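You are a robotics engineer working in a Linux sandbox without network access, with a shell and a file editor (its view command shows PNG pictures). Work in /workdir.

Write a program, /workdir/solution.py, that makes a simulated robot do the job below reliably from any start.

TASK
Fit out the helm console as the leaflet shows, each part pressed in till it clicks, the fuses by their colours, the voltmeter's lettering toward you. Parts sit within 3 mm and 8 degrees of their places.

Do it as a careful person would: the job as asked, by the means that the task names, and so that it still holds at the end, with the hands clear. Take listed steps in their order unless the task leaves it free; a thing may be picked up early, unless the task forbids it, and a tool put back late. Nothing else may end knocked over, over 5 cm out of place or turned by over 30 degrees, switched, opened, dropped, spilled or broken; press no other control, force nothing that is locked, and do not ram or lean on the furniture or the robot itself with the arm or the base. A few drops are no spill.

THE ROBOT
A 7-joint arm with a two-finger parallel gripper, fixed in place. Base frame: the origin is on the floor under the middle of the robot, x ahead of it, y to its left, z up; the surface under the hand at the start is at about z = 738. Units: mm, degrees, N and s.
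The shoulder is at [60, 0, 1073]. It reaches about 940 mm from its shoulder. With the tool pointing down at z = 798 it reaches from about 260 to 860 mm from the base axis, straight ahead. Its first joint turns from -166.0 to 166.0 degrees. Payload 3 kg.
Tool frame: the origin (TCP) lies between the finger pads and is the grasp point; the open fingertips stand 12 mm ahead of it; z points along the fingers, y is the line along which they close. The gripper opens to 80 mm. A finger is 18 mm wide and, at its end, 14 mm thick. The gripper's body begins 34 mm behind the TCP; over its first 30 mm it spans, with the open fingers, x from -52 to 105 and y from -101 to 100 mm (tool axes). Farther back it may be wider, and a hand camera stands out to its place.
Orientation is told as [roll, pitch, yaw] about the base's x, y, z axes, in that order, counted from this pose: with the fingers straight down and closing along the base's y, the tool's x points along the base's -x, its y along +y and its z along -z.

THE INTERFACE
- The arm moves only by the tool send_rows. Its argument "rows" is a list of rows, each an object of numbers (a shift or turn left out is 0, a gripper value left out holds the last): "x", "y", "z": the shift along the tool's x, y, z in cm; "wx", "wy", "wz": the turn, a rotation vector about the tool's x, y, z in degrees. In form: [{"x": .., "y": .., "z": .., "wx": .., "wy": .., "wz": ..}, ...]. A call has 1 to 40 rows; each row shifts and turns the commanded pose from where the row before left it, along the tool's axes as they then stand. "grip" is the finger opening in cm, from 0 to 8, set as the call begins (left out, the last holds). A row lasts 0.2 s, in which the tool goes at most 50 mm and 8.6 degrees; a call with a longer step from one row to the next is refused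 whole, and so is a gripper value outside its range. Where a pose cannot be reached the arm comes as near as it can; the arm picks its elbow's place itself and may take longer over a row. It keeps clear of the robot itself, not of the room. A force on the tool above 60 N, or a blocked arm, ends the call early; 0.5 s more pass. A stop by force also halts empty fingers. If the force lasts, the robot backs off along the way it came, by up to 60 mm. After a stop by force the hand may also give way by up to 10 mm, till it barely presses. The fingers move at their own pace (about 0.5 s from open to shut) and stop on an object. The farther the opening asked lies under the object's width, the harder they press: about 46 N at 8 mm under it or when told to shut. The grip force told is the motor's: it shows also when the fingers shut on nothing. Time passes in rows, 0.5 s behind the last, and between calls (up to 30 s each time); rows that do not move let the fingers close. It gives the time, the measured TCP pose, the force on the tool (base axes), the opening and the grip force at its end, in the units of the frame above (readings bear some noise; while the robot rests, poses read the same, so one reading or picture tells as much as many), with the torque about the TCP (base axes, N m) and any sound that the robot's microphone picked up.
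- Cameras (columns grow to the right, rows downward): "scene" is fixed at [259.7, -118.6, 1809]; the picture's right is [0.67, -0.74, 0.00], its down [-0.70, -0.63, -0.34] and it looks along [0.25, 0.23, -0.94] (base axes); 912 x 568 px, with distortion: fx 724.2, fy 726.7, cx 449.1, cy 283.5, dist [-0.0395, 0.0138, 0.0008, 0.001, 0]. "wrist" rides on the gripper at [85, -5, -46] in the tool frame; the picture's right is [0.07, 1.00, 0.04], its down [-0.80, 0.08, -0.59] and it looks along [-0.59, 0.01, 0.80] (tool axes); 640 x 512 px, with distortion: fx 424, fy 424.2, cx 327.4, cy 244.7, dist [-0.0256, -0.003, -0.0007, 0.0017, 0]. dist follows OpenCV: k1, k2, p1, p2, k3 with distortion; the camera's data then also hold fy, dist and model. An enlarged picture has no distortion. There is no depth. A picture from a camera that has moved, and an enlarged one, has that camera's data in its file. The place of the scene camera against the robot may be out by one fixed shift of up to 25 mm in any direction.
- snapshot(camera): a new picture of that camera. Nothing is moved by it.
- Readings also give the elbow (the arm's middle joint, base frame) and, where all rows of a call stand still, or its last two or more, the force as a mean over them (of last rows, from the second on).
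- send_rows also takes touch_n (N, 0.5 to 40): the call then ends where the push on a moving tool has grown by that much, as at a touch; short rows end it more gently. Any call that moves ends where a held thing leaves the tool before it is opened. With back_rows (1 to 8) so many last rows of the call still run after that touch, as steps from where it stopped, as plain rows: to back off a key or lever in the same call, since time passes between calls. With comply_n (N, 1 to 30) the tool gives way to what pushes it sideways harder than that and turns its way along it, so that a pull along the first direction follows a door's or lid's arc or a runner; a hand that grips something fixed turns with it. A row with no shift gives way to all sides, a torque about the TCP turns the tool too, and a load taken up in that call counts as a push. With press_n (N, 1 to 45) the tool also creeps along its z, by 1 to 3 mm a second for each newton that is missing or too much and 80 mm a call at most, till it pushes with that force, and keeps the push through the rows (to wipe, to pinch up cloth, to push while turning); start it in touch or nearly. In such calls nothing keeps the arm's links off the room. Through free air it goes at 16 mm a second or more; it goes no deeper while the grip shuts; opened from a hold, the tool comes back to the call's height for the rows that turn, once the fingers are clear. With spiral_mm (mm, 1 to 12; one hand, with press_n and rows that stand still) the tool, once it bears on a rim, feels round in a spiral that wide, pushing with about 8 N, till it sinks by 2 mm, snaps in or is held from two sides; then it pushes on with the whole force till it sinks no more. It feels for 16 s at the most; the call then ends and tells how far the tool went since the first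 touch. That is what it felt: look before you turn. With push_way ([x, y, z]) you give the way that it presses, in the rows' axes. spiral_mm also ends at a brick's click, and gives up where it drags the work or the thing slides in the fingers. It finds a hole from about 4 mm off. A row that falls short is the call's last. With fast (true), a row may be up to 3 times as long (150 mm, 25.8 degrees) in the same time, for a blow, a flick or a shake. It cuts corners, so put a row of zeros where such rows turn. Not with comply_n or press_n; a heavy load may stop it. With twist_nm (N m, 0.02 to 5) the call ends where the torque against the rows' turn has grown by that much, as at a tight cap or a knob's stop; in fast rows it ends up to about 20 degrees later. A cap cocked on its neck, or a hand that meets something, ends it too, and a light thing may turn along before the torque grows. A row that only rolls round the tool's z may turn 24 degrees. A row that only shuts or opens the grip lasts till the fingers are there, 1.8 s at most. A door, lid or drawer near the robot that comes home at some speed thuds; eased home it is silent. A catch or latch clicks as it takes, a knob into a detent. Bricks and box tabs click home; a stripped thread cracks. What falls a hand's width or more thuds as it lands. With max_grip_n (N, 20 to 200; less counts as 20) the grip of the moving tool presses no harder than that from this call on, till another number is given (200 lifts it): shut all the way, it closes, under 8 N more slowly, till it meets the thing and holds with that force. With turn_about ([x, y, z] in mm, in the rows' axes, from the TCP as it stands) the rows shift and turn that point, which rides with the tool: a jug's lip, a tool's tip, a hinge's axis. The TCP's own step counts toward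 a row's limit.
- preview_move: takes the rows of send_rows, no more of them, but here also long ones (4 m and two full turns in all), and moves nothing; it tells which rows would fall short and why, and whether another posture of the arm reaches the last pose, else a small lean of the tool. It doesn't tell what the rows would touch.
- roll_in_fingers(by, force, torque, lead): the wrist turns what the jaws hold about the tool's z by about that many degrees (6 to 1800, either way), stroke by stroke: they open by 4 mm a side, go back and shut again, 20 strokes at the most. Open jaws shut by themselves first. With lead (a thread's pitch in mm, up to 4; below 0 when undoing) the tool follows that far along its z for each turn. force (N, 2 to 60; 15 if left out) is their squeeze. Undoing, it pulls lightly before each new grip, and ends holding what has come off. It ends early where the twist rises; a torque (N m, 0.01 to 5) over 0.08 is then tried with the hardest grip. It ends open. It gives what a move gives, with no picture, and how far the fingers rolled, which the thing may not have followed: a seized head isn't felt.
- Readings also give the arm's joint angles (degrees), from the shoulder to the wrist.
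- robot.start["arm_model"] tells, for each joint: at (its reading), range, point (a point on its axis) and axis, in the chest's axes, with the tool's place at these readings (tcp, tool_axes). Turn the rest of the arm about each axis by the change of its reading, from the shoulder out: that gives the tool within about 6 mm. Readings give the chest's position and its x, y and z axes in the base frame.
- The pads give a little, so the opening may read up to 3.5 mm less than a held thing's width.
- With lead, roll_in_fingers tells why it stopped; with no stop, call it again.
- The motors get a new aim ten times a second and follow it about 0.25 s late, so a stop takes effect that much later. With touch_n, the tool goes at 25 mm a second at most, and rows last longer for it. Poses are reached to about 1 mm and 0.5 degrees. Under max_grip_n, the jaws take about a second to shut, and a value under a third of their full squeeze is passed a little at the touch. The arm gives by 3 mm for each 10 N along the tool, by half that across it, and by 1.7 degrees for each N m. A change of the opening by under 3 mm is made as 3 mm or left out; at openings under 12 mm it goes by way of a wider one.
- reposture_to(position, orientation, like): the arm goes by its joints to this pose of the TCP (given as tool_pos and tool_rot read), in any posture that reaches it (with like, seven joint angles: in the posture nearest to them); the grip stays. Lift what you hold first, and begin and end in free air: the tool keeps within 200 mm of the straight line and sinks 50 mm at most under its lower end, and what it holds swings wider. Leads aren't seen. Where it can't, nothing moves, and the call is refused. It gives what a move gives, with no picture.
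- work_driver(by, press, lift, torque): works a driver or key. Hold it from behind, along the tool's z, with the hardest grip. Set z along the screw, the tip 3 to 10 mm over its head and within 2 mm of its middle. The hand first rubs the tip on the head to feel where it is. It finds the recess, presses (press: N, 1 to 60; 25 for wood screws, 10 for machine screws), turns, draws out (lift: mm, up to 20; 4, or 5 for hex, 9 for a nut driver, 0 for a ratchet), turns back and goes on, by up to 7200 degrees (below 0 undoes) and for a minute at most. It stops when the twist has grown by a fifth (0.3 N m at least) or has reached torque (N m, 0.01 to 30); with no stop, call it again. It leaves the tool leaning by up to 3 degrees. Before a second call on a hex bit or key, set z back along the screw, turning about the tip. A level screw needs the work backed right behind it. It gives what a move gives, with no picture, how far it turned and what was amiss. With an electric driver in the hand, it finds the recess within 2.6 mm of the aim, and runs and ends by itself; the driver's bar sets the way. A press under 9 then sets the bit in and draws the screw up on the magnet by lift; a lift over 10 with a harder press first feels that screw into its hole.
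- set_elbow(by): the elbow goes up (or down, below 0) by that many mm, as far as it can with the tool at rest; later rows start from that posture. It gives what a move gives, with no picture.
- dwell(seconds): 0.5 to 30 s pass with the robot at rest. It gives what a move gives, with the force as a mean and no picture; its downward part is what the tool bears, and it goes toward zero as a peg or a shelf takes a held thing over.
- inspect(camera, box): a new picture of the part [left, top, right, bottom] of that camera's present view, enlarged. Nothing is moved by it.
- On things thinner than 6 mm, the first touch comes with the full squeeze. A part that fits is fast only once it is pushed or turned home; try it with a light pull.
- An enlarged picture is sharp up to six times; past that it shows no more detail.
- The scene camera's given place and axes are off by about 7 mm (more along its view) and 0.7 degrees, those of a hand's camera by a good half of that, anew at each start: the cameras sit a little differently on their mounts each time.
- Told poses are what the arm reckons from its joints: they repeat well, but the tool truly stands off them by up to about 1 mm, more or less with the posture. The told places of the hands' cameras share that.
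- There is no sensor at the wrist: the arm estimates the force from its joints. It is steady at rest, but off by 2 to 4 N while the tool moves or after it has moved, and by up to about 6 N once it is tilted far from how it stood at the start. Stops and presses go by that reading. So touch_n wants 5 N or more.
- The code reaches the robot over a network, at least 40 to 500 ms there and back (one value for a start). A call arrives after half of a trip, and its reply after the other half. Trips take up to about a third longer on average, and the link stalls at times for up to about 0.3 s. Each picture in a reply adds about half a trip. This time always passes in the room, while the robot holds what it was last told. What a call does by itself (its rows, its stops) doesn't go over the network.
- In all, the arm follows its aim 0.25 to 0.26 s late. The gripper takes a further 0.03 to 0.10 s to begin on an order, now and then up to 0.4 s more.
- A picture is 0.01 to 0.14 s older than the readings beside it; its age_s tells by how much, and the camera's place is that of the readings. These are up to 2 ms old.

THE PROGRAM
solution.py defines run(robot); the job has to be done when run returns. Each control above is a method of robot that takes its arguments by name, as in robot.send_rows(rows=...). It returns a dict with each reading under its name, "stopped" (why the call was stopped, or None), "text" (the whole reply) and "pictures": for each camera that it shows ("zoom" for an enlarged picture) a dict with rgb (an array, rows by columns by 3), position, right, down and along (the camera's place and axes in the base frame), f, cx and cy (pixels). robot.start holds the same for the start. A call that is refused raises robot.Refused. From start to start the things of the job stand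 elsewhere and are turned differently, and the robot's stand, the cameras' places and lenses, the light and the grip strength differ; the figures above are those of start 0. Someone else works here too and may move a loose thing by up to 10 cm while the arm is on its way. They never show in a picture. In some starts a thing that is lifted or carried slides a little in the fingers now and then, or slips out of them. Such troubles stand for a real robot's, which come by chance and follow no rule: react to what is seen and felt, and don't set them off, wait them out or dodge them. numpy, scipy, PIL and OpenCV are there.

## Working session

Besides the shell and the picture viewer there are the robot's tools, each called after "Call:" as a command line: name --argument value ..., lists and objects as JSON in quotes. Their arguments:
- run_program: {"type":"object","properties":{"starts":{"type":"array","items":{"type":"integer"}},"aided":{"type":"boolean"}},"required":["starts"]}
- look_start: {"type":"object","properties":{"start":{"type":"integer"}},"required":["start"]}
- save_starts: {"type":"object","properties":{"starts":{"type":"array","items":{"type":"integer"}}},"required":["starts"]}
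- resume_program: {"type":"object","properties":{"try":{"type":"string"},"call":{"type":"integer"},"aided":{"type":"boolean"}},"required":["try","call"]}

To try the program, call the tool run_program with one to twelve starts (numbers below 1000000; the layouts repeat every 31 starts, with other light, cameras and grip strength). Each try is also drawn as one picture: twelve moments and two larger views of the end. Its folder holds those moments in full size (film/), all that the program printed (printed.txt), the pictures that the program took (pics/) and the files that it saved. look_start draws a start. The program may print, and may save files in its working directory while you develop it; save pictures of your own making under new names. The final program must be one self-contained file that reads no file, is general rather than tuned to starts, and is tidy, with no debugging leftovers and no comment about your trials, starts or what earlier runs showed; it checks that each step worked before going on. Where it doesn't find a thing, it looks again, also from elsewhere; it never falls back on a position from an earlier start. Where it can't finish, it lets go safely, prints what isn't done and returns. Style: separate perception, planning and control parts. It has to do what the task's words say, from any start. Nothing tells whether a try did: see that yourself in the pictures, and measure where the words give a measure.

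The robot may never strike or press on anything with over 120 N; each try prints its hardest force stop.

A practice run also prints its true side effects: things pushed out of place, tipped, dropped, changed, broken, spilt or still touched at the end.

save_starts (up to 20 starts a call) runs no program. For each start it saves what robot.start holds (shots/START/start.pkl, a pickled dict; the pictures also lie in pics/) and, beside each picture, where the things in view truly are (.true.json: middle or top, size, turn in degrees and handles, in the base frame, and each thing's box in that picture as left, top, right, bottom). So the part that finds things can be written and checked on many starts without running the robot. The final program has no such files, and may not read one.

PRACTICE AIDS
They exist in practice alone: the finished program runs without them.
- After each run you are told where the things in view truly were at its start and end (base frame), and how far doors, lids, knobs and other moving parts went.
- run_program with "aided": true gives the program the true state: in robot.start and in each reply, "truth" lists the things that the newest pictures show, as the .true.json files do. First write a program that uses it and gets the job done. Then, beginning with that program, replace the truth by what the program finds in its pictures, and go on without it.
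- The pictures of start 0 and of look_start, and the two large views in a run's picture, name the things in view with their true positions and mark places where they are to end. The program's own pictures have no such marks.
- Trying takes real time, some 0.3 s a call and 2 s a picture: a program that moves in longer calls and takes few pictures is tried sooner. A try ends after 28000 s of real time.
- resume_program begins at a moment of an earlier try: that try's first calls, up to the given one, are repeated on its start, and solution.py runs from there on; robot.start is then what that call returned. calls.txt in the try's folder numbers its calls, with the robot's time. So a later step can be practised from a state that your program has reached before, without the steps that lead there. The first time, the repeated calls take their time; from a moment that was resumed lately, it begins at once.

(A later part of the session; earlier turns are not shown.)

```bash
cd /workdir && wc -l src/* && ls dev && cat src/a_geometry.py src/b_kit.py
```

```text
  181 src/a_geometry.py
  142 src/b_kit.py
  239 src/c_vision.py
  356 src/d_things.py
  282 src/e_planning.py
  209 src/f_grasps.py
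  133 src/g_arm.py
  272 src/h_job.py
 1814 total
base0.py
build.py
ck.py
console0.pkl
consoles.pkl
dims.py
dims2.py
e1.py
e2.py
e3.py
e4.py
edge0.py
fd.py
inst.pkl
lg
load.py
mont.py
ortho0.py
rs
t1.py
t10.py
t11.py
t12.py
t13.py
t14.py
t15.py
t16.py
t17.py
t18.py
t2.py
t20.py
t21.py
t22.py
t23.py
t3.py
t4.py
t5.py
t6.py
t7.py
t8.py
t9.py
trace.py
"""Fits out the helm console in the leaflet's order.

The file has five parts: geometry, the kit's shapes, perception, planning and control.
Lengths are in mm, angles in degrees; a pose is a 4 x 4 matrix in the base frame.
"""
import functools
import itertools
from dataclasses import dataclass, replace

import cv2
import numpy as np
from scipy import ndimage, stats
from scipy.spatial import ConvexHull
from scipy.spatial.transform import Rotation

# ======================================================================================
# Geometry
# ======================================================================================

X, Y, Z = np.eye(3)


def unit(v):
    v = np.asarray(v, float)
    return v / np.maximum(np.linalg.norm(v, axis=-1, keepdims=True), 1e-12)


def pose_of(rotation=np.eye(3), position=(0, 0, 0)):
    pose = np.eye(4)
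    pose[:3, :3], pose[:3, 3] = rotation, position
    return pose


def shift(*offset):
    return pose_of(position=np.hstack(offset))


def turn(axis, degrees):
    return pose_of(Rotation.from_rotvec(unit(axis) * degrees, degrees=True).as_matrix())


def twist(six):
    """The pose of a shift (first three numbers) and a rotation vector (last three)."""
    return pose_of(Rotation.from_rotvec(six[3:6], degrees=True).as_matrix(), six[:3])


def inverse(pose):
    return pose_of(pose[:3, :3].T, -pose[:3, :3].T @ pose[:3, 3])


def apply(pose, points):
    return np.asarray(points, float) @ pose[:3, :3].T + pose[:3, 3]


def nudged(pose, six):
    """The pose shifted, and turned about its own origin, along the base axes."""
    return pose_of(twist(six)[:3, :3] @ pose[:3, :3], pose[:3, 3] + six[:3])


def difference(start, end):
    """The six numbers with which nudged() takes start to end."""
    spin = Rotation.from_matrix(end[:3, :3] @ start[:3, :3].T).as_rotvec(degrees=True)
    return np.hstack([end[:3, 3] - start[:3, 3], spin])


def apart(a, b):
    """Distance and angle between two poses."""
    six = difference(a, b)
    return np.linalg.norm(six[:3]), np.linalg.norm(six[3:])


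def heading(v):
    return np.degrees(np.arctan2(v[1], v[0]))


def angle_between(a, b):
    return np.degrees(np.arccos(np.clip(unit(a) @ unit(b), -1, 1)))


def rectangle(width, depth, z, at=(0, 0)):
    signs = np.array([(-1, -1), (1, -1), (1, 1), (-1, 1)])
    return np.c_[signs * (width / 2, depth / 2) + at, np.full(4, z)]


def circle(diameter, z, at=(0, 0), corners=32):
    a = np.linspace(0, 2 * np.pi, corners, endpoint=False)
    return np.c_[np.c_[np.cos(a), np.sin(a)] * diameter / 2 + at, np.full(corners, z)]


def block(width, depth, low, high, at=(0, 0), radius=0.0):
    """Corner points of an upright box, its edges rounded by radius."""
    core = np.vstack([rectangle(width - 2 * radius, depth - 2 * radius, z, at)
                      for z in (low + radius, high - radius)])
    if not radius:
        return core
    octant = unit([v for v in itertools.product(range(5), repeat=3)
                   if sum(v) == min(4, 1 + round(radius * 1.3))])
    outward = np.sign(core - core.mean(0))
    return (core[:, None] + radius * outward[:, None] * octant).reshape(-1, 3)


def barrel(*rings, at=(0, 0)):
    """Corner points of an upright round body, from (diameter, z) pairs."""
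    return np.vstack([circle(diameter, z, at) for diameter, z in rings])


def box_around(points, pose=np.eye(4), margin=0.0):
    """The box (pose, half sizes) around points that are given in a frame."""
    low, high = points.min(0), points.max(0)
    return pose @ shift((low + high) / 2), (high - low) / 2 + margin


class Shape:
    """A rigid thing made of convex solids, with flat outlines (holes, labels) on its faces."""

    def __init__(self, solids, outlines=()):
        self.solids, self.outlines = list(solids), list(outlines)
        self.points = np.vstack(self.solids + self.outlines)
        self.planes, edges, normals, first = [], [], [], 0
        for solid in self.solids:
            hull = ConvexHull(solid)
            self.planes.append(np.unique(hull.equations.round(5), axis=0))
            for face, neighbours in enumerate(hull.neighbors):
                for corner, other in enumerate(neighbours):
                    pair = hull.equations[[face, other], :3]
                    if face < other and pair[0] @ pair[1] < 0.9999:
                        edges.append(first + np.delete(hull.simplices[face], corner))
                        normals.append(pair)
            first += len(solid)
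        for ring in self.outlines:
            normal = unit(np.cross(ring[1] - ring[0], ring[2] - ring[1]))
            edges += [(first + k, first + (k + 1) % len(ring)) for k in range(len(ring))]
            normals += [(normal, normal)] * len(ring)
            first += len(ring)
        self.edges, self.normals = np.array(edges), np.array(normals)
        bend = np.sum(self.normals[:, 0] * self.normals[:, 1], axis=1)
        self.sharp = (bend < 0.6) | (bend > 0.9999)
        self.low, self.high = self.points.min(0), self.points.max(0)
        self.middle = (self.low + self.high) / 2
        self.radius = np.linalg.norm(self.points - self.middle, axis=1).max()
        self.balls = np.array([(*s.mean(0), np.linalg.norm(s - s.mean(0), axis=1).max())
                               for s in self.solids])

    def scaled(self, factor):
        return Shape([s * factor for s in self.solids], [o * factor for o in self.outlines])

    def hides(self, points, eye):
        """Which points this shape hides from the eye (all in the shape's frame)."""
        hidden = np.zeros(len(points), bool)
        if not len(points):
            return hidden
        middle = points.mean(0)
        span, off_ray = np.linalg.norm(points - middle, axis=1).max(), self.balls[:, :3] - middle
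        off_ray -= np.outer(np.maximum(off_ray @ unit(eye - middle), 0), unit(eye - middle))
        for near in np.flatnonzero(np.linalg.norm(off_ray, axis=1) < span + self.balls[:, 3]):
            planes = self.planes[near]
            outside = points @ planes[:, :3].T + planes[:, 3] + 0.04
            rate = (eye - points) @ planes[:, :3].T + 1e-12
            crossing = -outside / rate
            enters = np.where(rate < 0, crossing, 0).max(1, initial=0)
            leaves = np.where(rate > 0, crossing, 1).min(1, initial=1)
            hidden |= enters < leaves
        return hidden

    def seen_edges(self, eye, count):
        """Evenly spread samples of the edges seen from the eye: (edge number, share along it)."""
        a, b = self.points[self.edges.T]
        facing = np.einsum('eki,ei->ek', self.normals, eye - a) > 0
        shown = np.flatnonzero((facing[:, 0] != facing[:, 1]) | (self.sharp & facing[:, 0]))
        length = np.linalg.norm(np.cross(b[shown] - a[shown], unit(eye - a[shown])), axis=1)
        ends = np.cumsum(length)
        spots = (np.arange(count) + 0.5) / count * ends[-1]
        which = np.searchsorted(ends, spots)
        edge, share = shown[which], (ends[which] - spots) / length[which]
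        clear = ~self.hides(self.edge_points(edge, share)[0], eye)
        return edge[clear], share[clear]

    def edge_points(self, edge, share):
        """Places and directions of edge samples."""
        a, b = self.points[self.edges[edge].T]
        return a + share[:, None] * (b - a), unit(b - a)
from a_geometry import *  # BUILD-DROP


# ======================================================================================
# The kit at its nominal size; its true scale is measured on the console
# ======================================================================================

PANEL = (276, 196, 40)      # the console's frame: middle of the panel, x right, y back, z up
FUSE_BLOCK, MAIN_SWITCH, METER_HOLE, OUTLET_HOLE = (-52, 62), (-14, -2), (-92, 3), (97, -57)
FUSE_SLOTS = [(-100 + 24 * k, 62) for k in range(5)]
RELAY_SOCKETS = [(56, 62), (108, 62)]
POSTS = {'red': (56, 3), 'black': (108, 3)}
ROCKER_HOLES = [(-105 + 46 * k, -57) for k in range(4)]
COLOUR_MARKS = [rectangle(16, 4.1, 12.1, (x, 50.1)) for x, _ in FUSE_SLOTS]
CUT_OUTS = ([rectangle(21.8, 37.8, 0, at) for at in ROCKER_HOLES]
            + [rectangle(46.8, 27.2, 0, METER_HOLE), circle(30, 0, OUTLET_HOLE)])
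CONSOLE = Shape(
    [block(*PANEL[:2], -PANEL[2], 0), block(40, 36, 0, 13, MAIN_SWITCH),
     block(138, 38, 0, 2.2, FUSE_BLOCK), block(128, 28, 2.2, 12, FUSE_BLOCK)]
    + [block(32, 32, 0, 12, at) for at in RELAY_SOCKETS]
    + [barrel((26, 0), (26, 6), at=at) for at in POSTS.values()]
    + [barrel((6, 6), (6, 20), (4, 21), at=at) for at in POSTS.values()],
    CUT_OUTS + COLOUR_MARKS)
FEET = Shape([block(16, 24, -40, -35, (x, y)) for x in (-146, 146) for y in (-69, 69)])
CARD_SLOTS = [(-60 + 30 * k, 0, 12.3) for k in range(5)]


def spigot(width, depth, length, lead):
    """A box below z = 0 whose lower end is chamfered."""
    return np.vstack([block(width, depth, lead - length, 0),
                      rectangle(width - 3, depth - 3, -length)])


@dataclass(eq=False)
class Kind:
    """A kind of part. Its frame lies on its seat when it is fitted, with z up.

    holds: (axis along which the fingers close, solid that they take or None for the whole).
    finger_floor: how low the fingers may reach on the part while it is being fitted.
    entry: how far it travels from its first touch on the seat till it is home.
    spins: its turns about z that look the same (0 for a round part).
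    soft: whether it squashes in a hard grip.
    """
    name: str
    shape: Shape
    colours: tuple
    holds: tuple = ()
    finger_floor: float = 0
    entry: float = 0
    spins: int = 2
    soft: bool = False

    def scaled(self, factor):
        return replace(self, shape=self.shape.scaled(factor), entry=self.entry * factor,
                       finger_floor=self.finger_floor * factor)

    def twins(self):
        count = self.spins or 12
        return [turn(Z, 360 * k / count) for k in range(count)]

    @property
    def stands(self):
        """Whether its lower end is wide enough to stand on."""
        foot = self.shape.points[self.shape.points[:, 2] < self.shape.low[2] + 0.1]
        return np.ptp(foot[:, :2], axis=0).min() > 4

    def rests(self):
        """The poses in which the part can lie on a level surface at z = 0, upright first."""
        solids = self.shape.solids
        weight = np.average([(s.min(0) + s.max(0)) / 2 for s in solids], axis=0,
                            weights=[ConvexHull(s).volume for s in solids])
        points = np.vstack(solids) - weight
        planes = ConvexHull(points).equations
        downs = [-Z]
        for *down, offset in planes[np.argsort(-planes[:, 3])]:
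            across = np.linalg.svd([down])[2][1:]
            feet = (points[points @ down + offset > -0.03] @ across.T).astype(np.float32)
            if cv2.pointPolygonTest(cv2.convexHull(feet), (0, 0), True) < 0.5:
                continue
            if not self.spins:
                down = np.array([np.hypot(*down[:2]), 0, down[2]])
            if all(angle_between(twin[:3, :3] @ down, known) > 20
                   for twin in self.twins() for known in downs):
                downs.append(down)
        poses = [turn(np.cross(Z, d) if abs(d[2]) < 0.999 else Y, angle_between(d, -Z))
                 for d in downs]
        return [shift(-apply(p, self.shape.middle)[:2], -apply(p, self.shape.points)[:, 2].min())
                @ p for p in poses]


KINDS = [
    Kind('fuse', Shape([block(4.3, 18.5, 0, 10.6, radius=0.4),
                        block(5.3, 19.1, 10.6, 12.3, radius=0.4)]
                       + [block(0.85, 5.25, -6.5, 0, (0, y)) for y in (-4.65, 4.65)]),
         ('red', 'yellow', 'green', 'blue'), ((1, 0), (0, 0), (2, None)), -1.8, 6.5),
    Kind('cover', Shape([block(134.6, 34.6, 0, 27.8)], [rectangle(80, 10, 27.9)]),
         ('clear',), ((1, 0), (2, None)), 11, 9.8),
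    Kind('relay', Shape([block(27.8, 27.8, 0, 24.8, radius=1.2)]
                        + [block(6.25, 0.85, -10.6, 0, (x, y)) for x in (-6, 6) for y in (-8, 8)]),
         ('black',), ((1, 0), (0, 0), (2, None)), 3, 10.6),
    Kind('switch grip', Shape([spigot(10, 16.4, 11.2, 2), barrel((32, 0), (32, 5)),
                               block(10, 31.7, 5, 21, radius=1.9)]),
         ('red',), ((0, 2), (1, 2), (2, None)), 6, 11.2),
    Kind('voltmeter', Shape([spigot(45, 26, 19, 2.4), block(49.7, 30.8, 0, 10.3, radius=1.2)],
                            [rectangle(40, 17, 10.4, (0, 3.5))]),
         ('black',), ((1, 1), (0, 1), (2, None)), 1.2, 19, spins=1),
    Kind('boot', Shape([barrel((21, 0), (21, 13), (19.7, 16.6), (17.8, 18.5), (13, 20))]),
         ('red', 'black'), ((1, 0), (2, None)), 4, 15, spins=0, soft=True),
    Kind('rocker', Shape([spigot(20, 36, 25, 2.3), block(24, 45.8, 0, 2.5, radius=0.8),
                          block(20, 40, 2.5, 14, radius=3), block(11, 4, 14, 14.5)]),
         ('red', 'black'), ((1, 2), (0, 2), (1, 0), (0, 0), (2, None)), 3.2, 25),
    Kind('outlet', Shape([barrel((25.4, -26), (28.2, -23.6), (28.2, 0)), barrel((37, 0), (37, 3)),
                          barrel((32, 3), (32, 14))], [circle(21, 14)]),
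         ('black',), ((1, 2), (2, None)), 3.8, 26, spins=0),
    Kind('fuse card', Shape([block(160, 44, 0, 12)]), ('white',)),
]


@dataclass(eq=False)
class Seat:
    """Where a part of some kind and colour belongs, in the console's frame."""
    kind: Kind
    colour: str
    place: np.ndarray

    def __str__(self):
        return f'{self.colour} {self.kind.name}'


def leaflet_steps(kinds, scale, fuse_colours):
    """The seats, step by step as the leaflet lists them."""
    steps = [[('fuse', colour, at, 12) for colour, at in zip(fuse_colours, FUSE_SLOTS)][::-1],
             [('cover', 'clear', FUSE_BLOCK, 2.2)],
             [('relay', 'black', at, 12) for at in RELAY_SOCKETS],
             [('switch grip', 'red', MAIN_SWITCH, 13), ('voltmeter', 'black', METER_HOLE, 0)],
             [('boot', colour, at, 6) for colour, at in POSTS.items()],
             [('rocker', colour, at, 0)
              for colour, at in zip(('black', 'black', 'black', 'red'), ROCKER_HOLES)],
             [('outlet', 'black', OUTLET_HOLE, 0)]]
    return [[Seat(kinds[name], colour, scale * np.array([*at, z])) for name, colour, at, z in step]
            for step in steps]
```

```bash
cd /workdir && cat src/c_vision.py
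```

```text
from b_kit import *  # BUILD-DROP


# ======================================================================================
# Perception: pictures, and fitting shapes to their edges
# ======================================================================================

class View:
    """A picture without lens distortion, and the camera's pose corrected by its mount error."""

    def __init__(self, picture, mount=np.eye(4), blockers=()):
        axes = np.column_stack([picture[name] for name in ('right', 'down', 'along')])
        self.told = pose_of(Rotation.from_matrix(axes).as_matrix(), picture['position'])
        self.pose = self.told @ mount
        self.blockers = list(blockers)          # (shape, pose) of what may hide other things
        self.focal = np.array([picture['f'], picture.get('fy', picture['f'])])
        self.centre = np.array([picture['cx'], picture['cy']])
        self.rgb = np.ascontiguousarray(picture['rgb'], np.uint8)
        self.size = np.array(self.rgb.shape[1::-1])
        if picture.get('dist') is not None:
            lens = np.diag([*self.focal, 1])
            lens[:2, 2] = self.centre
            maps = cv2.initUndistortRectifyMap(lens, np.asarray(picture['dist'], float), None,
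                                               lens, self.rgb.shape[1::-1], cv2.CV_32F)
            self.rgb = cv2.remap(self.rgb, *maps, cv2.INTER_CUBIC, borderMode=cv2.BORDER_REPLICATE)
        self.smooth = cv2.GaussianBlur(self.rgb.astype(np.float32), (0, 0), 0.9)

    @property
    def eye(self):
        return self.pose[:3, 3]

    def project(self, points):
        local = apply(inverse(self.pose), points)
        return local[..., :2] / np.maximum(local[..., 2:], 1) * self.focal + self.centre

    def on_level(self, pixels, z):
        """Where the rays of these pixels meet the level z."""
        flat = (np.asarray(pixels, float) - self.centre) / self.focal
        rays = flat @ self.pose[:3, :2].T + self.pose[:3, 2]
        return self.eye + rays * (z - self.eye[2]) / np.minimum(rays[..., 2:], -1e-3)

    def pixels_per_mm(self, point):
        return self.focal[0] / max((point - self.eye) @ self.pose[:3, 2], 60)

    def shows(self, points):
        """Which points lie in the picture and behind none of its blockers."""
        pixels = self.project(points)
        shown = np.all((pixels > 3) & (pixels < self.size - 4), axis=-1)
        for shape, pose in self.blockers:
            back = inverse(pose)
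            shown[shown] = ~shape.hides(apply(back, points[shown]), apply(back, self.eye))
        return shown

    def sample(self, pixels):
        """Colours at a grid (rows x columns x 2) of pixel places."""
        return cv2.remap(self.smooth, pixels.astype(np.float32), None, cv2.INTER_LINEAR,
                         borderMode=cv2.BORDER_REPLICATE)

    def slopes(self, pixels, normals, reach):
        """Colour slope along each normal, at whole pixels from -reach - 1 to reach + 1."""
        grid = pixels[:, None] + normals[:, None] * np.arange(-reach - 2, reach + 3)[:, None]
        along = normals[:, None, ::-1] * (1, -1)
        profile = sum(self.sample(grid + k * along) for k in (-2, 0, 2)) / 3
        return np.linalg.norm(profile[:, 2:] - profile[:, :-2], axis=2) / 2


class EdgeMatch:
    """A shape's visible edge samples, each paired with the likeliest picture edge near it.

    offsets: how far off the picture's edge lies (mm); weights: how clear it is (0 to 1);
    ways: the shift of the sample in space that follows a unit offset.
    """

    def __init__(self, view, shape, pose, reach, count, scale=1.0):
        samples = shape.seen_edges(apply(inverse(pose), view.eye) / scale, count)
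        points, directions = shape.edge_points(*samples)
        points, directions = apply(pose, points * scale), directions @ pose[:3, :3].T
        shown = view.shows(points)
        self.points, directions = points[shown], directions[shown]
        self.share_shown = shown.mean() if len(shown) else 0.0
        self.offsets, self.weights, self.ways = np.zeros(0), np.zeros(0), np.zeros((0, 3))
        self.pixel = 1.0
        if not shown.any():
            return
        self.pixel = 1 / view.pixels_per_mm(self.points.mean(0))
        pixels = view.project(self.points)
        normals = unit(view.project(self.points + 0.1 * directions) - pixels)[:, ::-1] * (-1, 1)
        self.ways = self.pixel * 10 * np.column_stack(
            [np.sum((view.project(self.points + 0.1 * axis) - pixels) * normals, axis=1)
             for axis in (X, Y, Z)])
        span = max(2, int(round(reach / self.pixel)))
        slope = view.slopes(pixels, normals, span)
        before, at, after = slope[:, :-2], slope[:, 1:-1], slope[:, 2:]
        steps = np.arange(-span, span + 1)
        clearness = np.where((at >= before) & (at > after) & (at > 1.5), at / (at + 5), 0)
        best = np.arange(len(at)), (clearness * np.exp(-0.7 * (steps / span) ** 2)).argmax(1)
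        curve = np.minimum(before[best] - 2 * at[best] + after[best], -1e-6)
        self.weights = clearness[best]
        fine = np.clip(0.5 * (before[best] - after[best]) / curve, -0.5, 0.5)
        self.offsets = (steps[best[1]] + fine) * self.pixel

    def effects(self, pivot, axes):
        """Change of the offsets per mm of shift and degree of turn about the given axes."""
        levers = np.radians(np.cross(self.points - pivot, self.ways))
        return np.hstack([self.ways @ axes, levers @ axes])

    def agreement(self, tolerance):
        """The share of the samples that lie on a clear edge."""
        if not len(self.offsets):
            return 0.0
        near = np.exp(-0.5 * (self.offsets / max(tolerance, self.pixel)) ** 2)
        return float(np.mean(near * np.clip((self.weights - 0.25) / 0.25, 0, 1)))


def robust_step(effects, matches, reach, drift, spread):
    """The change of the unknowns that best explains the offsets, outliers aside."""
    offsets = np.hstack([m.offsets for m in matches])
    weights = np.hstack([m.weights for m in matches])
    noise = max(0.2 * reach, 0.4 * np.mean([m.pixel for m in matches]))
    step = np.zeros(len(drift))
    for width in (4, 3, 2, 1.5, 1, 1):
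        trust = weights / (1 + ((offsets - effects @ step) / (width * noise)) ** 2) ** 2
        weighted = effects.T * trust / (3 * noise) ** 2
        step = np.linalg.solve(weighted @ effects + np.diag(spread ** -2.0),
                               weighted @ offsets - drift / spread ** 2)
    return step


def fit_pose(view, shape, pose, spread, reaches, axes=np.eye(3), count=240, pivot=None):
    """Refines a pose on a picture's edges; gives it with its agreement (0 to 1).

    spread: how far the pose may be off along and about the axes; reaches: how far to look for
    edges in each round.
    """
    spread, drift = np.maximum(spread, 1e-3), np.zeros(6)
    pivot = apply(inverse(pose), pivot) if pivot is not None else shape.middle
    for reach in reaches:
        match, middle = EdgeMatch(view, shape, pose, reach, count), apply(pose, pivot)
        if len(match.offsets) < 8:
            return pose, 0.0
        step = robust_step(match.effects(middle, axes), [match], reach, drift, spread)
        drift += step
        pose = shift(middle) @ twist(np.hstack([axes @ step[:3], axes @ step[3:]])) \
            @ shift(-middle) @ pose
    return pose, EdgeMatch(view, shape, pose, 0.6, count).agreement(0.25)


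class Plan:
    """A picture redrawn as seen from above, on a level rectangle about a frame's origin."""

    def __init__(self, view, frame, low, high, step):
        self.view, self.frame, self.low, self.step = view, frame, np.array(low, float), step
        xs, ys = (np.arange(a, b, step) for a, b in zip(low, high))
        self.places = np.dstack(np.meshgrid(xs, ys))
        pixels = view.project(self.to_space(self.places))
        self.rgb = view.sample(pixels)
        self.seen = np.all((pixels > 2) & (pixels < view.size - 3), axis=-1)
        for shape, pose in view.blockers:
            self.seen &= ~self.outline(shape, pose)

    def to_space(self, places):
        return places @ self.frame[:3, :2].T + self.frame[:3, 3]

    def to_cells(self, points):
        """Where points in space appear in the plan, as (column, row)."""
        eye = self.view.eye
        drop = np.maximum(eye[2] - points[..., 2:], 5)
        level = eye + (points - eye) * (eye[2] - self.frame[2, 3]) / drop
        return (apply(inverse(self.frame), level)[..., :2] - self.low) / self.step

    def outline(self, shape, pose):
        """The cells that a shape covers."""
        mask = np.zeros(self.rgb.shape[:2], np.uint8)
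        cells = np.clip(self.to_cells(apply(pose, shape.points)) * 4, -3e4, 3e4)
        ends = np.cumsum([len(solid) for solid in shape.solids])
        for corners in np.split(cells.round().astype(np.int32), ends)[:-1]:
            cv2.fillConvexPoly(mask, cv2.convexHull(corners), 1, shift=2)
        return mask > 0


# ======================================================================================
# Perception: the console
# ======================================================================================

ROUGH_TABLE_Z = 738         # as the task gives it; the true height is measured


def console_pattern(scale, step):
    """The panel from above: light, with dark holes and blocks."""
    half = np.array(PANEL[:2]) / 2 - 2
    pattern = np.ones((2 * half[::-1]).astype(int), np.float32)
    for shade, rings in ((0.25, CONSOLE.solids[1:]), (0.0, CUT_OUTS)):
        for ring in rings:
            cv2.fillConvexPoly(pattern, cv2.convexHull((ring[:, :2] + half).astype(np.int32)), shade)
    return cv2.resize(pattern, None, fx=scale / step, fy=scale / step, interpolation=cv2.INTER_AREA)


def find_console(view, table_z):
    """Seeks the console in a picture; gives its pose and scale, or None."""
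    step, half = 5.0, 450
    middle = view.on_level(view.centre, table_z + PANEL[2])
    plan = Plan(view, shift(middle), (-half, -half), (half + 1, half + 1), step / 2)
    grey = plan.rgb.mean(2)
    grey = cv2.GaussianBlur(np.where(plan.seen, grey, np.median(grey)), (0, 0), 1.2)[::2, ::2]
    grey = grey + 2.0 * (np.indices(grey.shape).sum(0) % 2).astype(np.float32)
    patterns = {scale: console_pattern(scale, step) for scale in (0.88, 0.94, 1.0, 1.06, 1.12)}
    found = []
    for yaw in range(0, 360, 4):
        spin = cv2.getRotationMatrix2D((half / step, half / step), yaw, 1)
        turned = cv2.warpAffine(grey, spin, grey.shape, borderMode=cv2.BORDER_REFLECT)
        for scale, pattern in patterns.items():
            _, score, _, corner = cv2.minMaxLoc(
                cv2.matchTemplate(turned, pattern, cv2.TM_CCOEFF_NORMED))
            place = (corner + (np.array(pattern.shape[::-1]) - 1) / 2) * step - half
            found.append((score, shift(middle) @ turn(Z, yaw) @ shift(place, 0), scale))
    score, pose, scale = max(found, key=lambda f: f[0])
    if score < 0.45:
        return None
    pose, scale, _, agreement = calibrate([view], pose, scale, np.eye(4), (8, 6, 4, 3, 2))
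    return (pose, scale) if agreement > 0.45 else None


def calibrate(views, pose, scale, mount, reaches):
    """Fits the console's pose and scale and the camera's mount error to several pictures."""
    spread = np.array([30, 30, 8, 0.05, 0.05, 10, 3, 3, 3, 0.4, 0.4, 0.4, 0.1])
    drift = np.hstack([np.zeros(6), difference(np.eye(4), mount), 0])
    for reach in reaches:
        matches, effects = [], []
        for view in views:
            view.pose = view.told @ twist(drift[6:12])
            match = EdgeMatch(view, CONSOLE, pose, reach, 900, scale)
            growth = np.sum(match.ways * (match.points - pose[:3, 3]), axis=1) / scale
            effects.append(np.c_[match.effects(pose[:3, 3], np.eye(3)),
                                 -match.effects(view.eye, view.pose[:3, :3]), growth])
            matches.append(match)
        step = robust_step(np.vstack(effects), matches, reach, drift, spread)
        drift += step
        pose, scale = nudged(pose, step[:6]), scale + step[12]
    return pose, scale, twist(drift[6:12]), min(m.agreement(0.4) for m in matches)
```

```bash
cd /workdir && cat src/d_things.py
```

```text
from c_vision import *  # BUILD-DROP


# ======================================================================================
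# Perception: the table and what lies on it
# ======================================================================================

def tint_and_light(rgb):
    logs = np.log(rgb + 8.0)
    return logs - logs.mean(-1, keepdims=True), logs.mean(-1)


def grown(mask, *radii):
    """A mask grown (or shrunk, below 0) by each radius in turn."""
    mask = mask.astype(np.uint8)
    for radius in radii:
        size = 2 * int(round(abs(radius))) + 1
        kernel = cv2.getStructuringElement(cv2.MORPH_ELLIPSE, (size, size))
        mask = (cv2.dilate if radius > 0 else cv2.erode)(mask, kernel)
    return mask > 0


class Palette:
    """Tells colours apart, given how the grey panel and the table look in this light."""

    HUES = {'red': (2, -0.6, -1.4), 'yellow': (1.2, 0.8, -2), 'green': (-1.4, 1.9, -0.5),
            'blue': (-1, 0, 1)}

    def __init__(self, view, console, shape):
        plan = Plan(view, console, (-230, -170), (230, 170), 2)
        tint, light = tint_and_light(plan.rgb)
        covered = plan.outline(shape, console)
        panel = plan.seen & covered & (light > np.median(light[plan.seen & covered]))
        self.grey = np.median(tint[panel], axis=0)
        self.table = np.median(tint[plan.seen & ~covered], axis=0) - self.grey

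    def _split(self, rgb):
        """Tint, its part along the table's tint, the size of its other part, and light."""
        tint, light = tint_and_light(rgb)
        tint = tint - self.grey
        along = tint @ unit(self.table)
        return tint, along, np.linalg.norm(tint - along[..., None] * unit(self.table), axis=-1), light

    def bare(self, plan):
        """The cells of a plan that show the table, in light or in shade."""
        tint, along, across, light = self._split(cv2.GaussianBlur(plan.rgb, (0, 0), 0.5 / plan.step))
        usual = np.linalg.norm(self.table)
        bare = plan.seen & (along > 0.55 * usual) & (along < usual + 0.22) & (across < 0.13)
        looks = np.dstack([tint, light])
        window = (int(70 / plan.step),) * 2
        for _ in range(2):
            sure = grown(bare, -2 / plan.step)
            if not sure.any():
                return sure
            around = ((cv2.blur(looks * sure[..., None], window) + 0.02 * np.median(looks[sure], 0))
                      / (cv2.blur(1.0 * sure, window) + 0.02)[..., None])
            allowed = 0.025 + 0.25 * np.linalg.norm(around[..., :3], axis=2)
            bare = (plan.seen & (np.linalg.norm(tint - around[..., :3], axis=2) < allowed)
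                    & (light > around[..., 3] - 0.65) & (light < around[..., 3] + 0.4))
        return bare

    def strength(self, rgb):
        """How far pixels are from every blend of grey and the table's tint."""
        _, along, across, _ = self._split(rgb)
        beyond = np.maximum(-along, along - np.linalg.norm(self.table))
        return np.hypot(across, np.maximum(beyond, 0)) * (rgb.max(-1) > 55)

    def is_coloured(self, rgb, share):
        return len(rgb) > 0 and np.mean(self.strength(rgb) > 0.2) > share

    def colour(self, rgb):
        """The name of the strongest colour among some pixels."""
        strength = self.strength(rgb)
        hue = np.median(self._split(rgb[strength >= np.quantile(strength, 0.75)])[0], axis=0)
        return max(self.HUES, key=lambda name: unit(self.HUES[name]) @ hue)


class Room:
    """The table's edges, the walls behind them and the leaflet, measured about the console."""

    LEAFLET_LEAN, LEAFLET_SHAPE, WALL_GAP = 28.5, 0.71, 15

    def __init__(self, views, table, palette):
        plans = [Plan(view, table, (-800, -420), (700, 560), 2) for view in views]
        bare = grown(np.any([palette.bare(plan) for plan in plans], axis=0), -4, 4)
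        xs, ys = plans[0].places[0, :, 0], plans[0].places[:, 0, 1]
        self.table = table
        self.low = -np.array([self._edge(-xs[::-1], bare.mean(0)[::-1], 580),
                              self._edge(-ys[::-1], bare.mean(1)[::-1])])
        self.high = np.array([self._edge(xs, bare.mean(0)),
                              self._edge(ys, bare[:, np.abs(xs) > 280].mean(1))])
        walls = [block(400, 3000, -500, 1200, (self.high[0] + self.WALL_GAP + 200, 0)),
                 block(3000, 400, -500, 1200, (0, self.high[1] + 200)),
                 block(400, 3000, -500, 200, (self.low[0] - 200, 0))]
        self.boxes = [box_around(wall, table) for wall in walls]
        self.blockers = []
        self._add_leaflet(plans[0], bare)

    @staticmethod
    def _edge(places, share, beyond=180):
        """The place where the share of bare table drops most."""
        drop = -ndimage.gaussian_filter1d(share, 2, order=1)
        return places[np.where(places > beyond, drop, -1).argmax()]

    def _add_leaflet(self, plan, bare):
        xs, ys = plan.places[0, :, 0], plan.places[:, 0, 1]
        solid = grown(~bare & (plan.places[..., 1] > PANEL[1] / 2 + 35), 6, -26, 20)
        columns = np.flatnonzero(np.abs(xs) < 130)
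        slope, start = stats.theilslopes(ys[solid[:, columns].argmax(0)], xs[columns], method='joint')[:2]
        if start > self.high[1] - 40:
            return
        rows = np.clip((start + slope * xs + 8 - ys[0]) / plan.step, 0, len(ys) - 1).astype(int)
        beside = xs[bare[rows, np.arange(len(xs))]]
        left, right = beside[beside < -130].max(initial=-300), beside[beside > 130].min(initial=300)
        middle, width = (left + right) / 2, right - left
        foot = (self.table @ shift(middle, start + slope * middle, 0)
                @ turn(Z, heading((1, slope))) @ turn(X, -self.LEAFLET_LEAN))
        board = block(width + 6, 300, -5, width * self.LEAFLET_SHAPE, (0, 147))
        self.boxes.append(box_around(board, foot))
        heel = apply(turn(X, self.LEAFLET_LEAN), rectangle(width + 6, 1, 0, (0, width / 2)))
        sheet = block(width + 6, 8, -3, width * self.LEAFLET_SHAPE)
        self.blockers.append((Shape([np.vstack([sheet, heel])]), foot))

    def holds(self, points, margin):
        """Which points are over the table, at least margin from its edges."""
        places = apply(inverse(self.table), points)[..., :2]
        return np.all((places > self.low + margin) & (places < self.high - margin), axis=-1)


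def blobs(plan, palette):
    """Masks of the things that stand out from the table; mere shade has no sharp edge."""
    cell = 1 / plan.step
    other = grown(plan.seen & ~palette.bare(plan), 1.5 * cell, -1.5 * cell)
    labels, count = ndimage.label(grown(ndimage.binary_fill_holes(other), -cell, cell))
    logs = np.log(plan.rgb + 8)
    jump = cv2.morphologyEx(logs, cv2.MORPH_GRADIENT, np.ones((2 * round(cell) + 1,) * 2)).max(2)
    sharp = (jump > 0.17) & grown(plan.seen, -3 * cell)
    areas = np.bincount(labels.ravel(), minlength=count + 1) * plan.step ** 2
    edges = np.bincount(labels[sharp], minlength=count + 1) * plan.step ** 2
    return [labels == k for k in range(1, count + 1) if areas[k] > 60 and edges[k] > 25]


@dataclass(eq=False)
class Thing:
    """Something on the table or on the console; kind is None if it is not of the kit."""
    kind: Kind
    shape: Shape
    pose: np.ndarray
    colour: str = None
    score: float = 0.0      # how well its shape fitted, up to 2
    holder: 'Thing' = None
    sight: float = 0.0      # how good the picture was in which it was examined

    @property
    def middle(self):
        return apply(self.pose, self.shape.middle)


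def overlap(a, b):
    return np.count_nonzero(a & b) / max(np.count_nonzero(a | b), 1)


def centroid(mask):
    moments = cv2.moments(mask.view(np.uint8))
    return np.array([moments['m10'], moments['m01']]) / max(moments['m00'], 1)


def likely_poses(plan, mask, kind):
    """The resting poses in which a kind of part would best cover a blob: (overlap, pose)."""
    middle, area = centroid(mask), np.count_nonzero(mask)
    found = []
    for rest in kind.rests:
        is_round = not kind.spins and abs(rest[2, 2]) > 0.99
        place, tried = plan.low + middle * plan.step, []
        for yaw in range(0, 1 if is_round else 360, 5 if kind.shape.radius > 50 else 12):
            for _ in range(3 if not tried else 2):
                pose = plan.frame @ shift(place, 0) @ turn(Z, yaw) @ rest
                covered = plan.outline(kind.shape, pose) & plan.seen
                place = place + (middle - centroid(covered)) * plan.step * covered.any()
            tried.append((overlap(covered, mask), pose))
            if not 0.45 < np.count_nonzero(covered) / area < 3:
                break
        found += [now for before, now, after
                  in zip(tried[-1:] + tried, tried, tried[1:] + tried[:1])
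                  if now[0] >= max(before[0], after[0]) - 0.01]
    return sorted(found, key=lambda f: -f[0])


ON_TABLE = np.array([6, 6, 0.05, 0.05, 0.05, 15])


def fit_on_table(view, shape, pose):
    """Refines the place and the turn of a thing that rests on the table."""
    return fit_pose(view, shape, pose, ON_TABLE, (7, 5) * int(shape.radius > 50) + (3, 2, 1.2, 0.7),
                    count=180)


def fit_in_hand(view, shape, pose, tool):
    """Refines the pose of a held part, which can only slide and turn between the pads."""
    return fit_pose(view, shape, pose, (0.7, 0.4, 0.7, 0.5, 1.5, 0.5), (2, 1.2, 0.7, 0.5),
                    tool[:3, :3], 500, tool[:3, 3])


def identify(plan, mask, palette, kinds):
    """The part of the kit that best explains a blob, or None."""
    coloured, hue = palette.is_coloured(plan.rgb[mask], 0.12), palette.colour(plan.rgb[mask])
    guesses = []
    for kind in kinds:
        plain = next((c for c in kind.colours if c not in palette.HUES), None)
        colour = hue if hue in kind.colours and (coloured or not plain) else plain
        doubt = 0.25 * (coloured != (colour == hue)) - 0.1 * (colour == 'clear')
        if colour:
            guesses += [(cover - doubt, doubt, kind, colour, pose)
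                        for cover, pose in likely_poses(plan, mask, kind)[:24]]
    best, least = None, max([0.75] + [guess[0] for guess in guesses]) - 0.25
    for promise, doubt, kind, colour, pose in sorted(guesses, key=lambda guess: -guess[0]):
        if promise > least + (0.15 if best and best.score > 1.6 else 0):
            pose, agreement = fit_on_table(plan.view, kind.shape, pose)
            outline = plan.outline(kind.shape, pose)
            hidden = 1 - overlap(outline, outline & plan.seen)
            doubt += 0.6 * hidden + (0.3 if colour == 'clear' else 0.1) * (pose[2, 2] < -0.9)
            score = agreement + overlap(outline & plan.seen, mask) - doubt
            if score > (best.score if best else 1.25):
                best = Thing(kind, kind.shape, pose, colour, score)
    return best


def fuses_in_card(view, card, palette, kind, scale):
    """The fuses that stand in the slots of their card."""
    for slot in CARD_SLOTS:
        pose = (shift(card.middle) @ turn(Z, heading(card.pose[:3, 0]))
                @ shift(np.array(slot) * scale - card.shape.middle))
        plan = Plan(view, pose, (-25, -25), (25, 25), 0.5)
        rgb = plan.rgb[plan.outline(Shape(kind.shape.solids[:2]), pose) & plan.seen]
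        if palette.is_coloured(rgb, 0.25):
            yield Thing(kind, kind.shape, pose, palette.colour(rgb), 1.5, card)


class Bench:
    """What is known of the console, the room and the things on the table."""

    def __init__(self, console, scale, views):
        self.console, self.scale, self.shape = console, scale, CONSOLE.scaled(scale)
        self.feet = FEET.scaled(scale)
        self.kinds = {kind.name: kind.scaled(scale) for kind in KINDS}
        self.table = console @ shift(0, 0, -PANEL[2] * scale)
        self.palette = Palette(views[0], console, self.shape)
        self.room = Room(views, self.table, self.palette)
        self.loose, self.fitted = [], []
        marks = apply(console, scale * np.mean(COLOUR_MARKS, axis=1))
        seen = np.array([view.shows(marks) for view in views])
        rgb = np.vstack([view.sample(view.project(marks)[None]) for view in views])
        colours = [self.palette.colour(rgb[seen[:, k], k]) for k in range(len(marks))]
        self.steps = leaflet_steps(self.kinds, scale, colours)

    @property
    def table_z(self):
        return self.table[2, 3]

    def fixtures(self):
        """Shape and pose of all that stands fixed on the table."""
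        return ([(self.shape, self.console), (self.feet, self.console)] + self.room.blockers
                + [(thing.shape, thing.pose) for thing in self.fitted])

    def table_plan(self, view, middle, radius, step):
        """A plan of the open table about a point."""
        view.blockers += self.fixtures()
        plan = Plan(view, shift(middle[:2], self.table_z), (-radius,) * 2, (radius,) * 2, step)
        plan.seen = grown(plan.seen & self.room.holds(plan.to_space(plan.places), 3), -1.5 / step)
        return plan

    def update(self, view, enlarge):
        """Forgets the things that a picture shows to be gone, and adds those that are new.

        enlarge(point, radius) gives an enlarged picture from the same place.
        """
        reach = 1.15 * (view.eye[2] - self.table_z)
        ahead = (view.on_level(view.centre, self.table_z) - view.eye) * (1, 1, 0)
        middle = view.eye + unit(ahead) * min(np.linalg.norm(ahead), reach / 2)
        plan = self.table_plan(view, middle, min(260, reach), 1)
        plan.seen &= np.linalg.norm((plan.to_space(plan.places) - view.eye)[..., :2], axis=2) < reach
        plan.seen[[0, -1]] = plan.seen[:, [0, -1]] = False
        masks = blobs(plan, self.palette)
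        taken = np.any(masks + [~plan.seen], axis=0)
        known = np.zeros_like(taken)
        for thing in list(self.loose):
            outline = plan.outline(thing.shape, thing.pose)
            if not outline.any():
                continue
            inside = not (outline[[0, -1]].any() or outline[:, [0, -1]].any())
            doubtful = inside and taken[outline].mean() < (0.7 if thing.kind else 0.1)
            if doubtful and not (thing.kind and self.confirm(thing, enlarge)):
                self.loose.remove(thing)
            elif thing.score > 1.5 or thing.sight > 0.87 * self._sight(plan, outline):
                known |= outline
        for mask in masks:
            if np.count_nonzero(grown(mask & ~grown(known, 4), -2, 2)) > max(50, 0.2 * mask.sum()):
                self._examine(plan, mask, enlarge)

    def confirm(self, thing, enlarge):
        """Looks closely at a known thing; tells whether it is there, and corrects its pose."""
        view = enlarge(thing.middle, thing.shape.radius + 6)
        view.blockers += self.fixtures() + [(t.shape, t.pose) for t in [thing.holder] if t]
        pose, agreement = fit_on_table(view, thing.shape, thing.pose)
        if agreement > 0.5:
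            thing.pose = pose
        return agreement > 0.5

    @staticmethod
    def _sight(plan, mask):
        """How well a blob is seen: the nearer, the steeper and the less hidden, the better."""
        point = plan.to_space(plan.places[mask].mean(0))
        rim = grown(np.pad(mask, 5), 5) & ~np.pad(mask, 5)
        openness = max(0, np.pad(plan.seen, 5)[rim].mean() - 0.5) * 2
        return plan.view.pixels_per_mm(point) * unit(plan.view.eye - point)[2] ** 2 * openness

    def _examine(self, plan, mask, enlarge):
        places, sight = plan.places[mask].astype(np.float32), self._sight(plan, mask)
        middle, radius = cv2.minEnclosingCircle(places)
        middle, found = plan.to_space(np.array(middle)), []
        if sight and radius < 110:
            found = self.recognise(enlarge(middle, radius + 14), middle, radius + 14)
        if not found:
            at, size, yaw = cv2.minAreaRect(places)
            found = [Thing(None, Shape([block(*np.add(size, 1), 0, min(max(size), 45))]),
                           plan.frame @ shift(at, 0) @ turn(Z, yaw))]
        for thing in found:
            thing.sight = sight
            self.add(thing)

    def recognise(self, view, middle, radius):
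        """The things of the kit that an enlarged picture shows at a point."""
        plan = self.table_plan(view, middle, radius, max(0.5, radius / 90))
        inner = np.linalg.norm(plan.places, axis=2) < radius - 14
        mask = max(blobs(plan, self.palette), key=lambda m: np.sum(m & inner), default=None)
        thing = mask is not None and identify(plan, mask, self.palette, self.kinds.values())
        if not thing:
            return []
        if thing.kind.name == 'fuse card' and abs(thing.pose[2, 2]) > 0.9:
            return [thing, *fuses_in_card(view, thing, self.palette, self.kinds['fuse'], self.scale)]
        return [thing]

    def add(self, thing):
        """Enters a thing in place of what was thought to be there."""
        def clashes(a, b):
            place = apply(inverse(a.pose), (*b.middle[:2], a.middle[2]))
            return np.all((place > a.shape.low - 2) & (place < a.shape.high + 2))

        rivals = [other for other in self.loose if other is not thing.holder
                  and (clashes(thing, other) or clashes(other, thing))]
        if thing.kind or not any(other.kind for other in rivals):
            self.loose = [other for other in self.loose if other not in rivals] + [thing]

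    def parts_for(self, seat):
        parts = [t for t in self.loose if t.kind is seat.kind and t.colour == seat.colour]
        return sorted(parts, key=lambda t: -min(t.score, 1.55))
```

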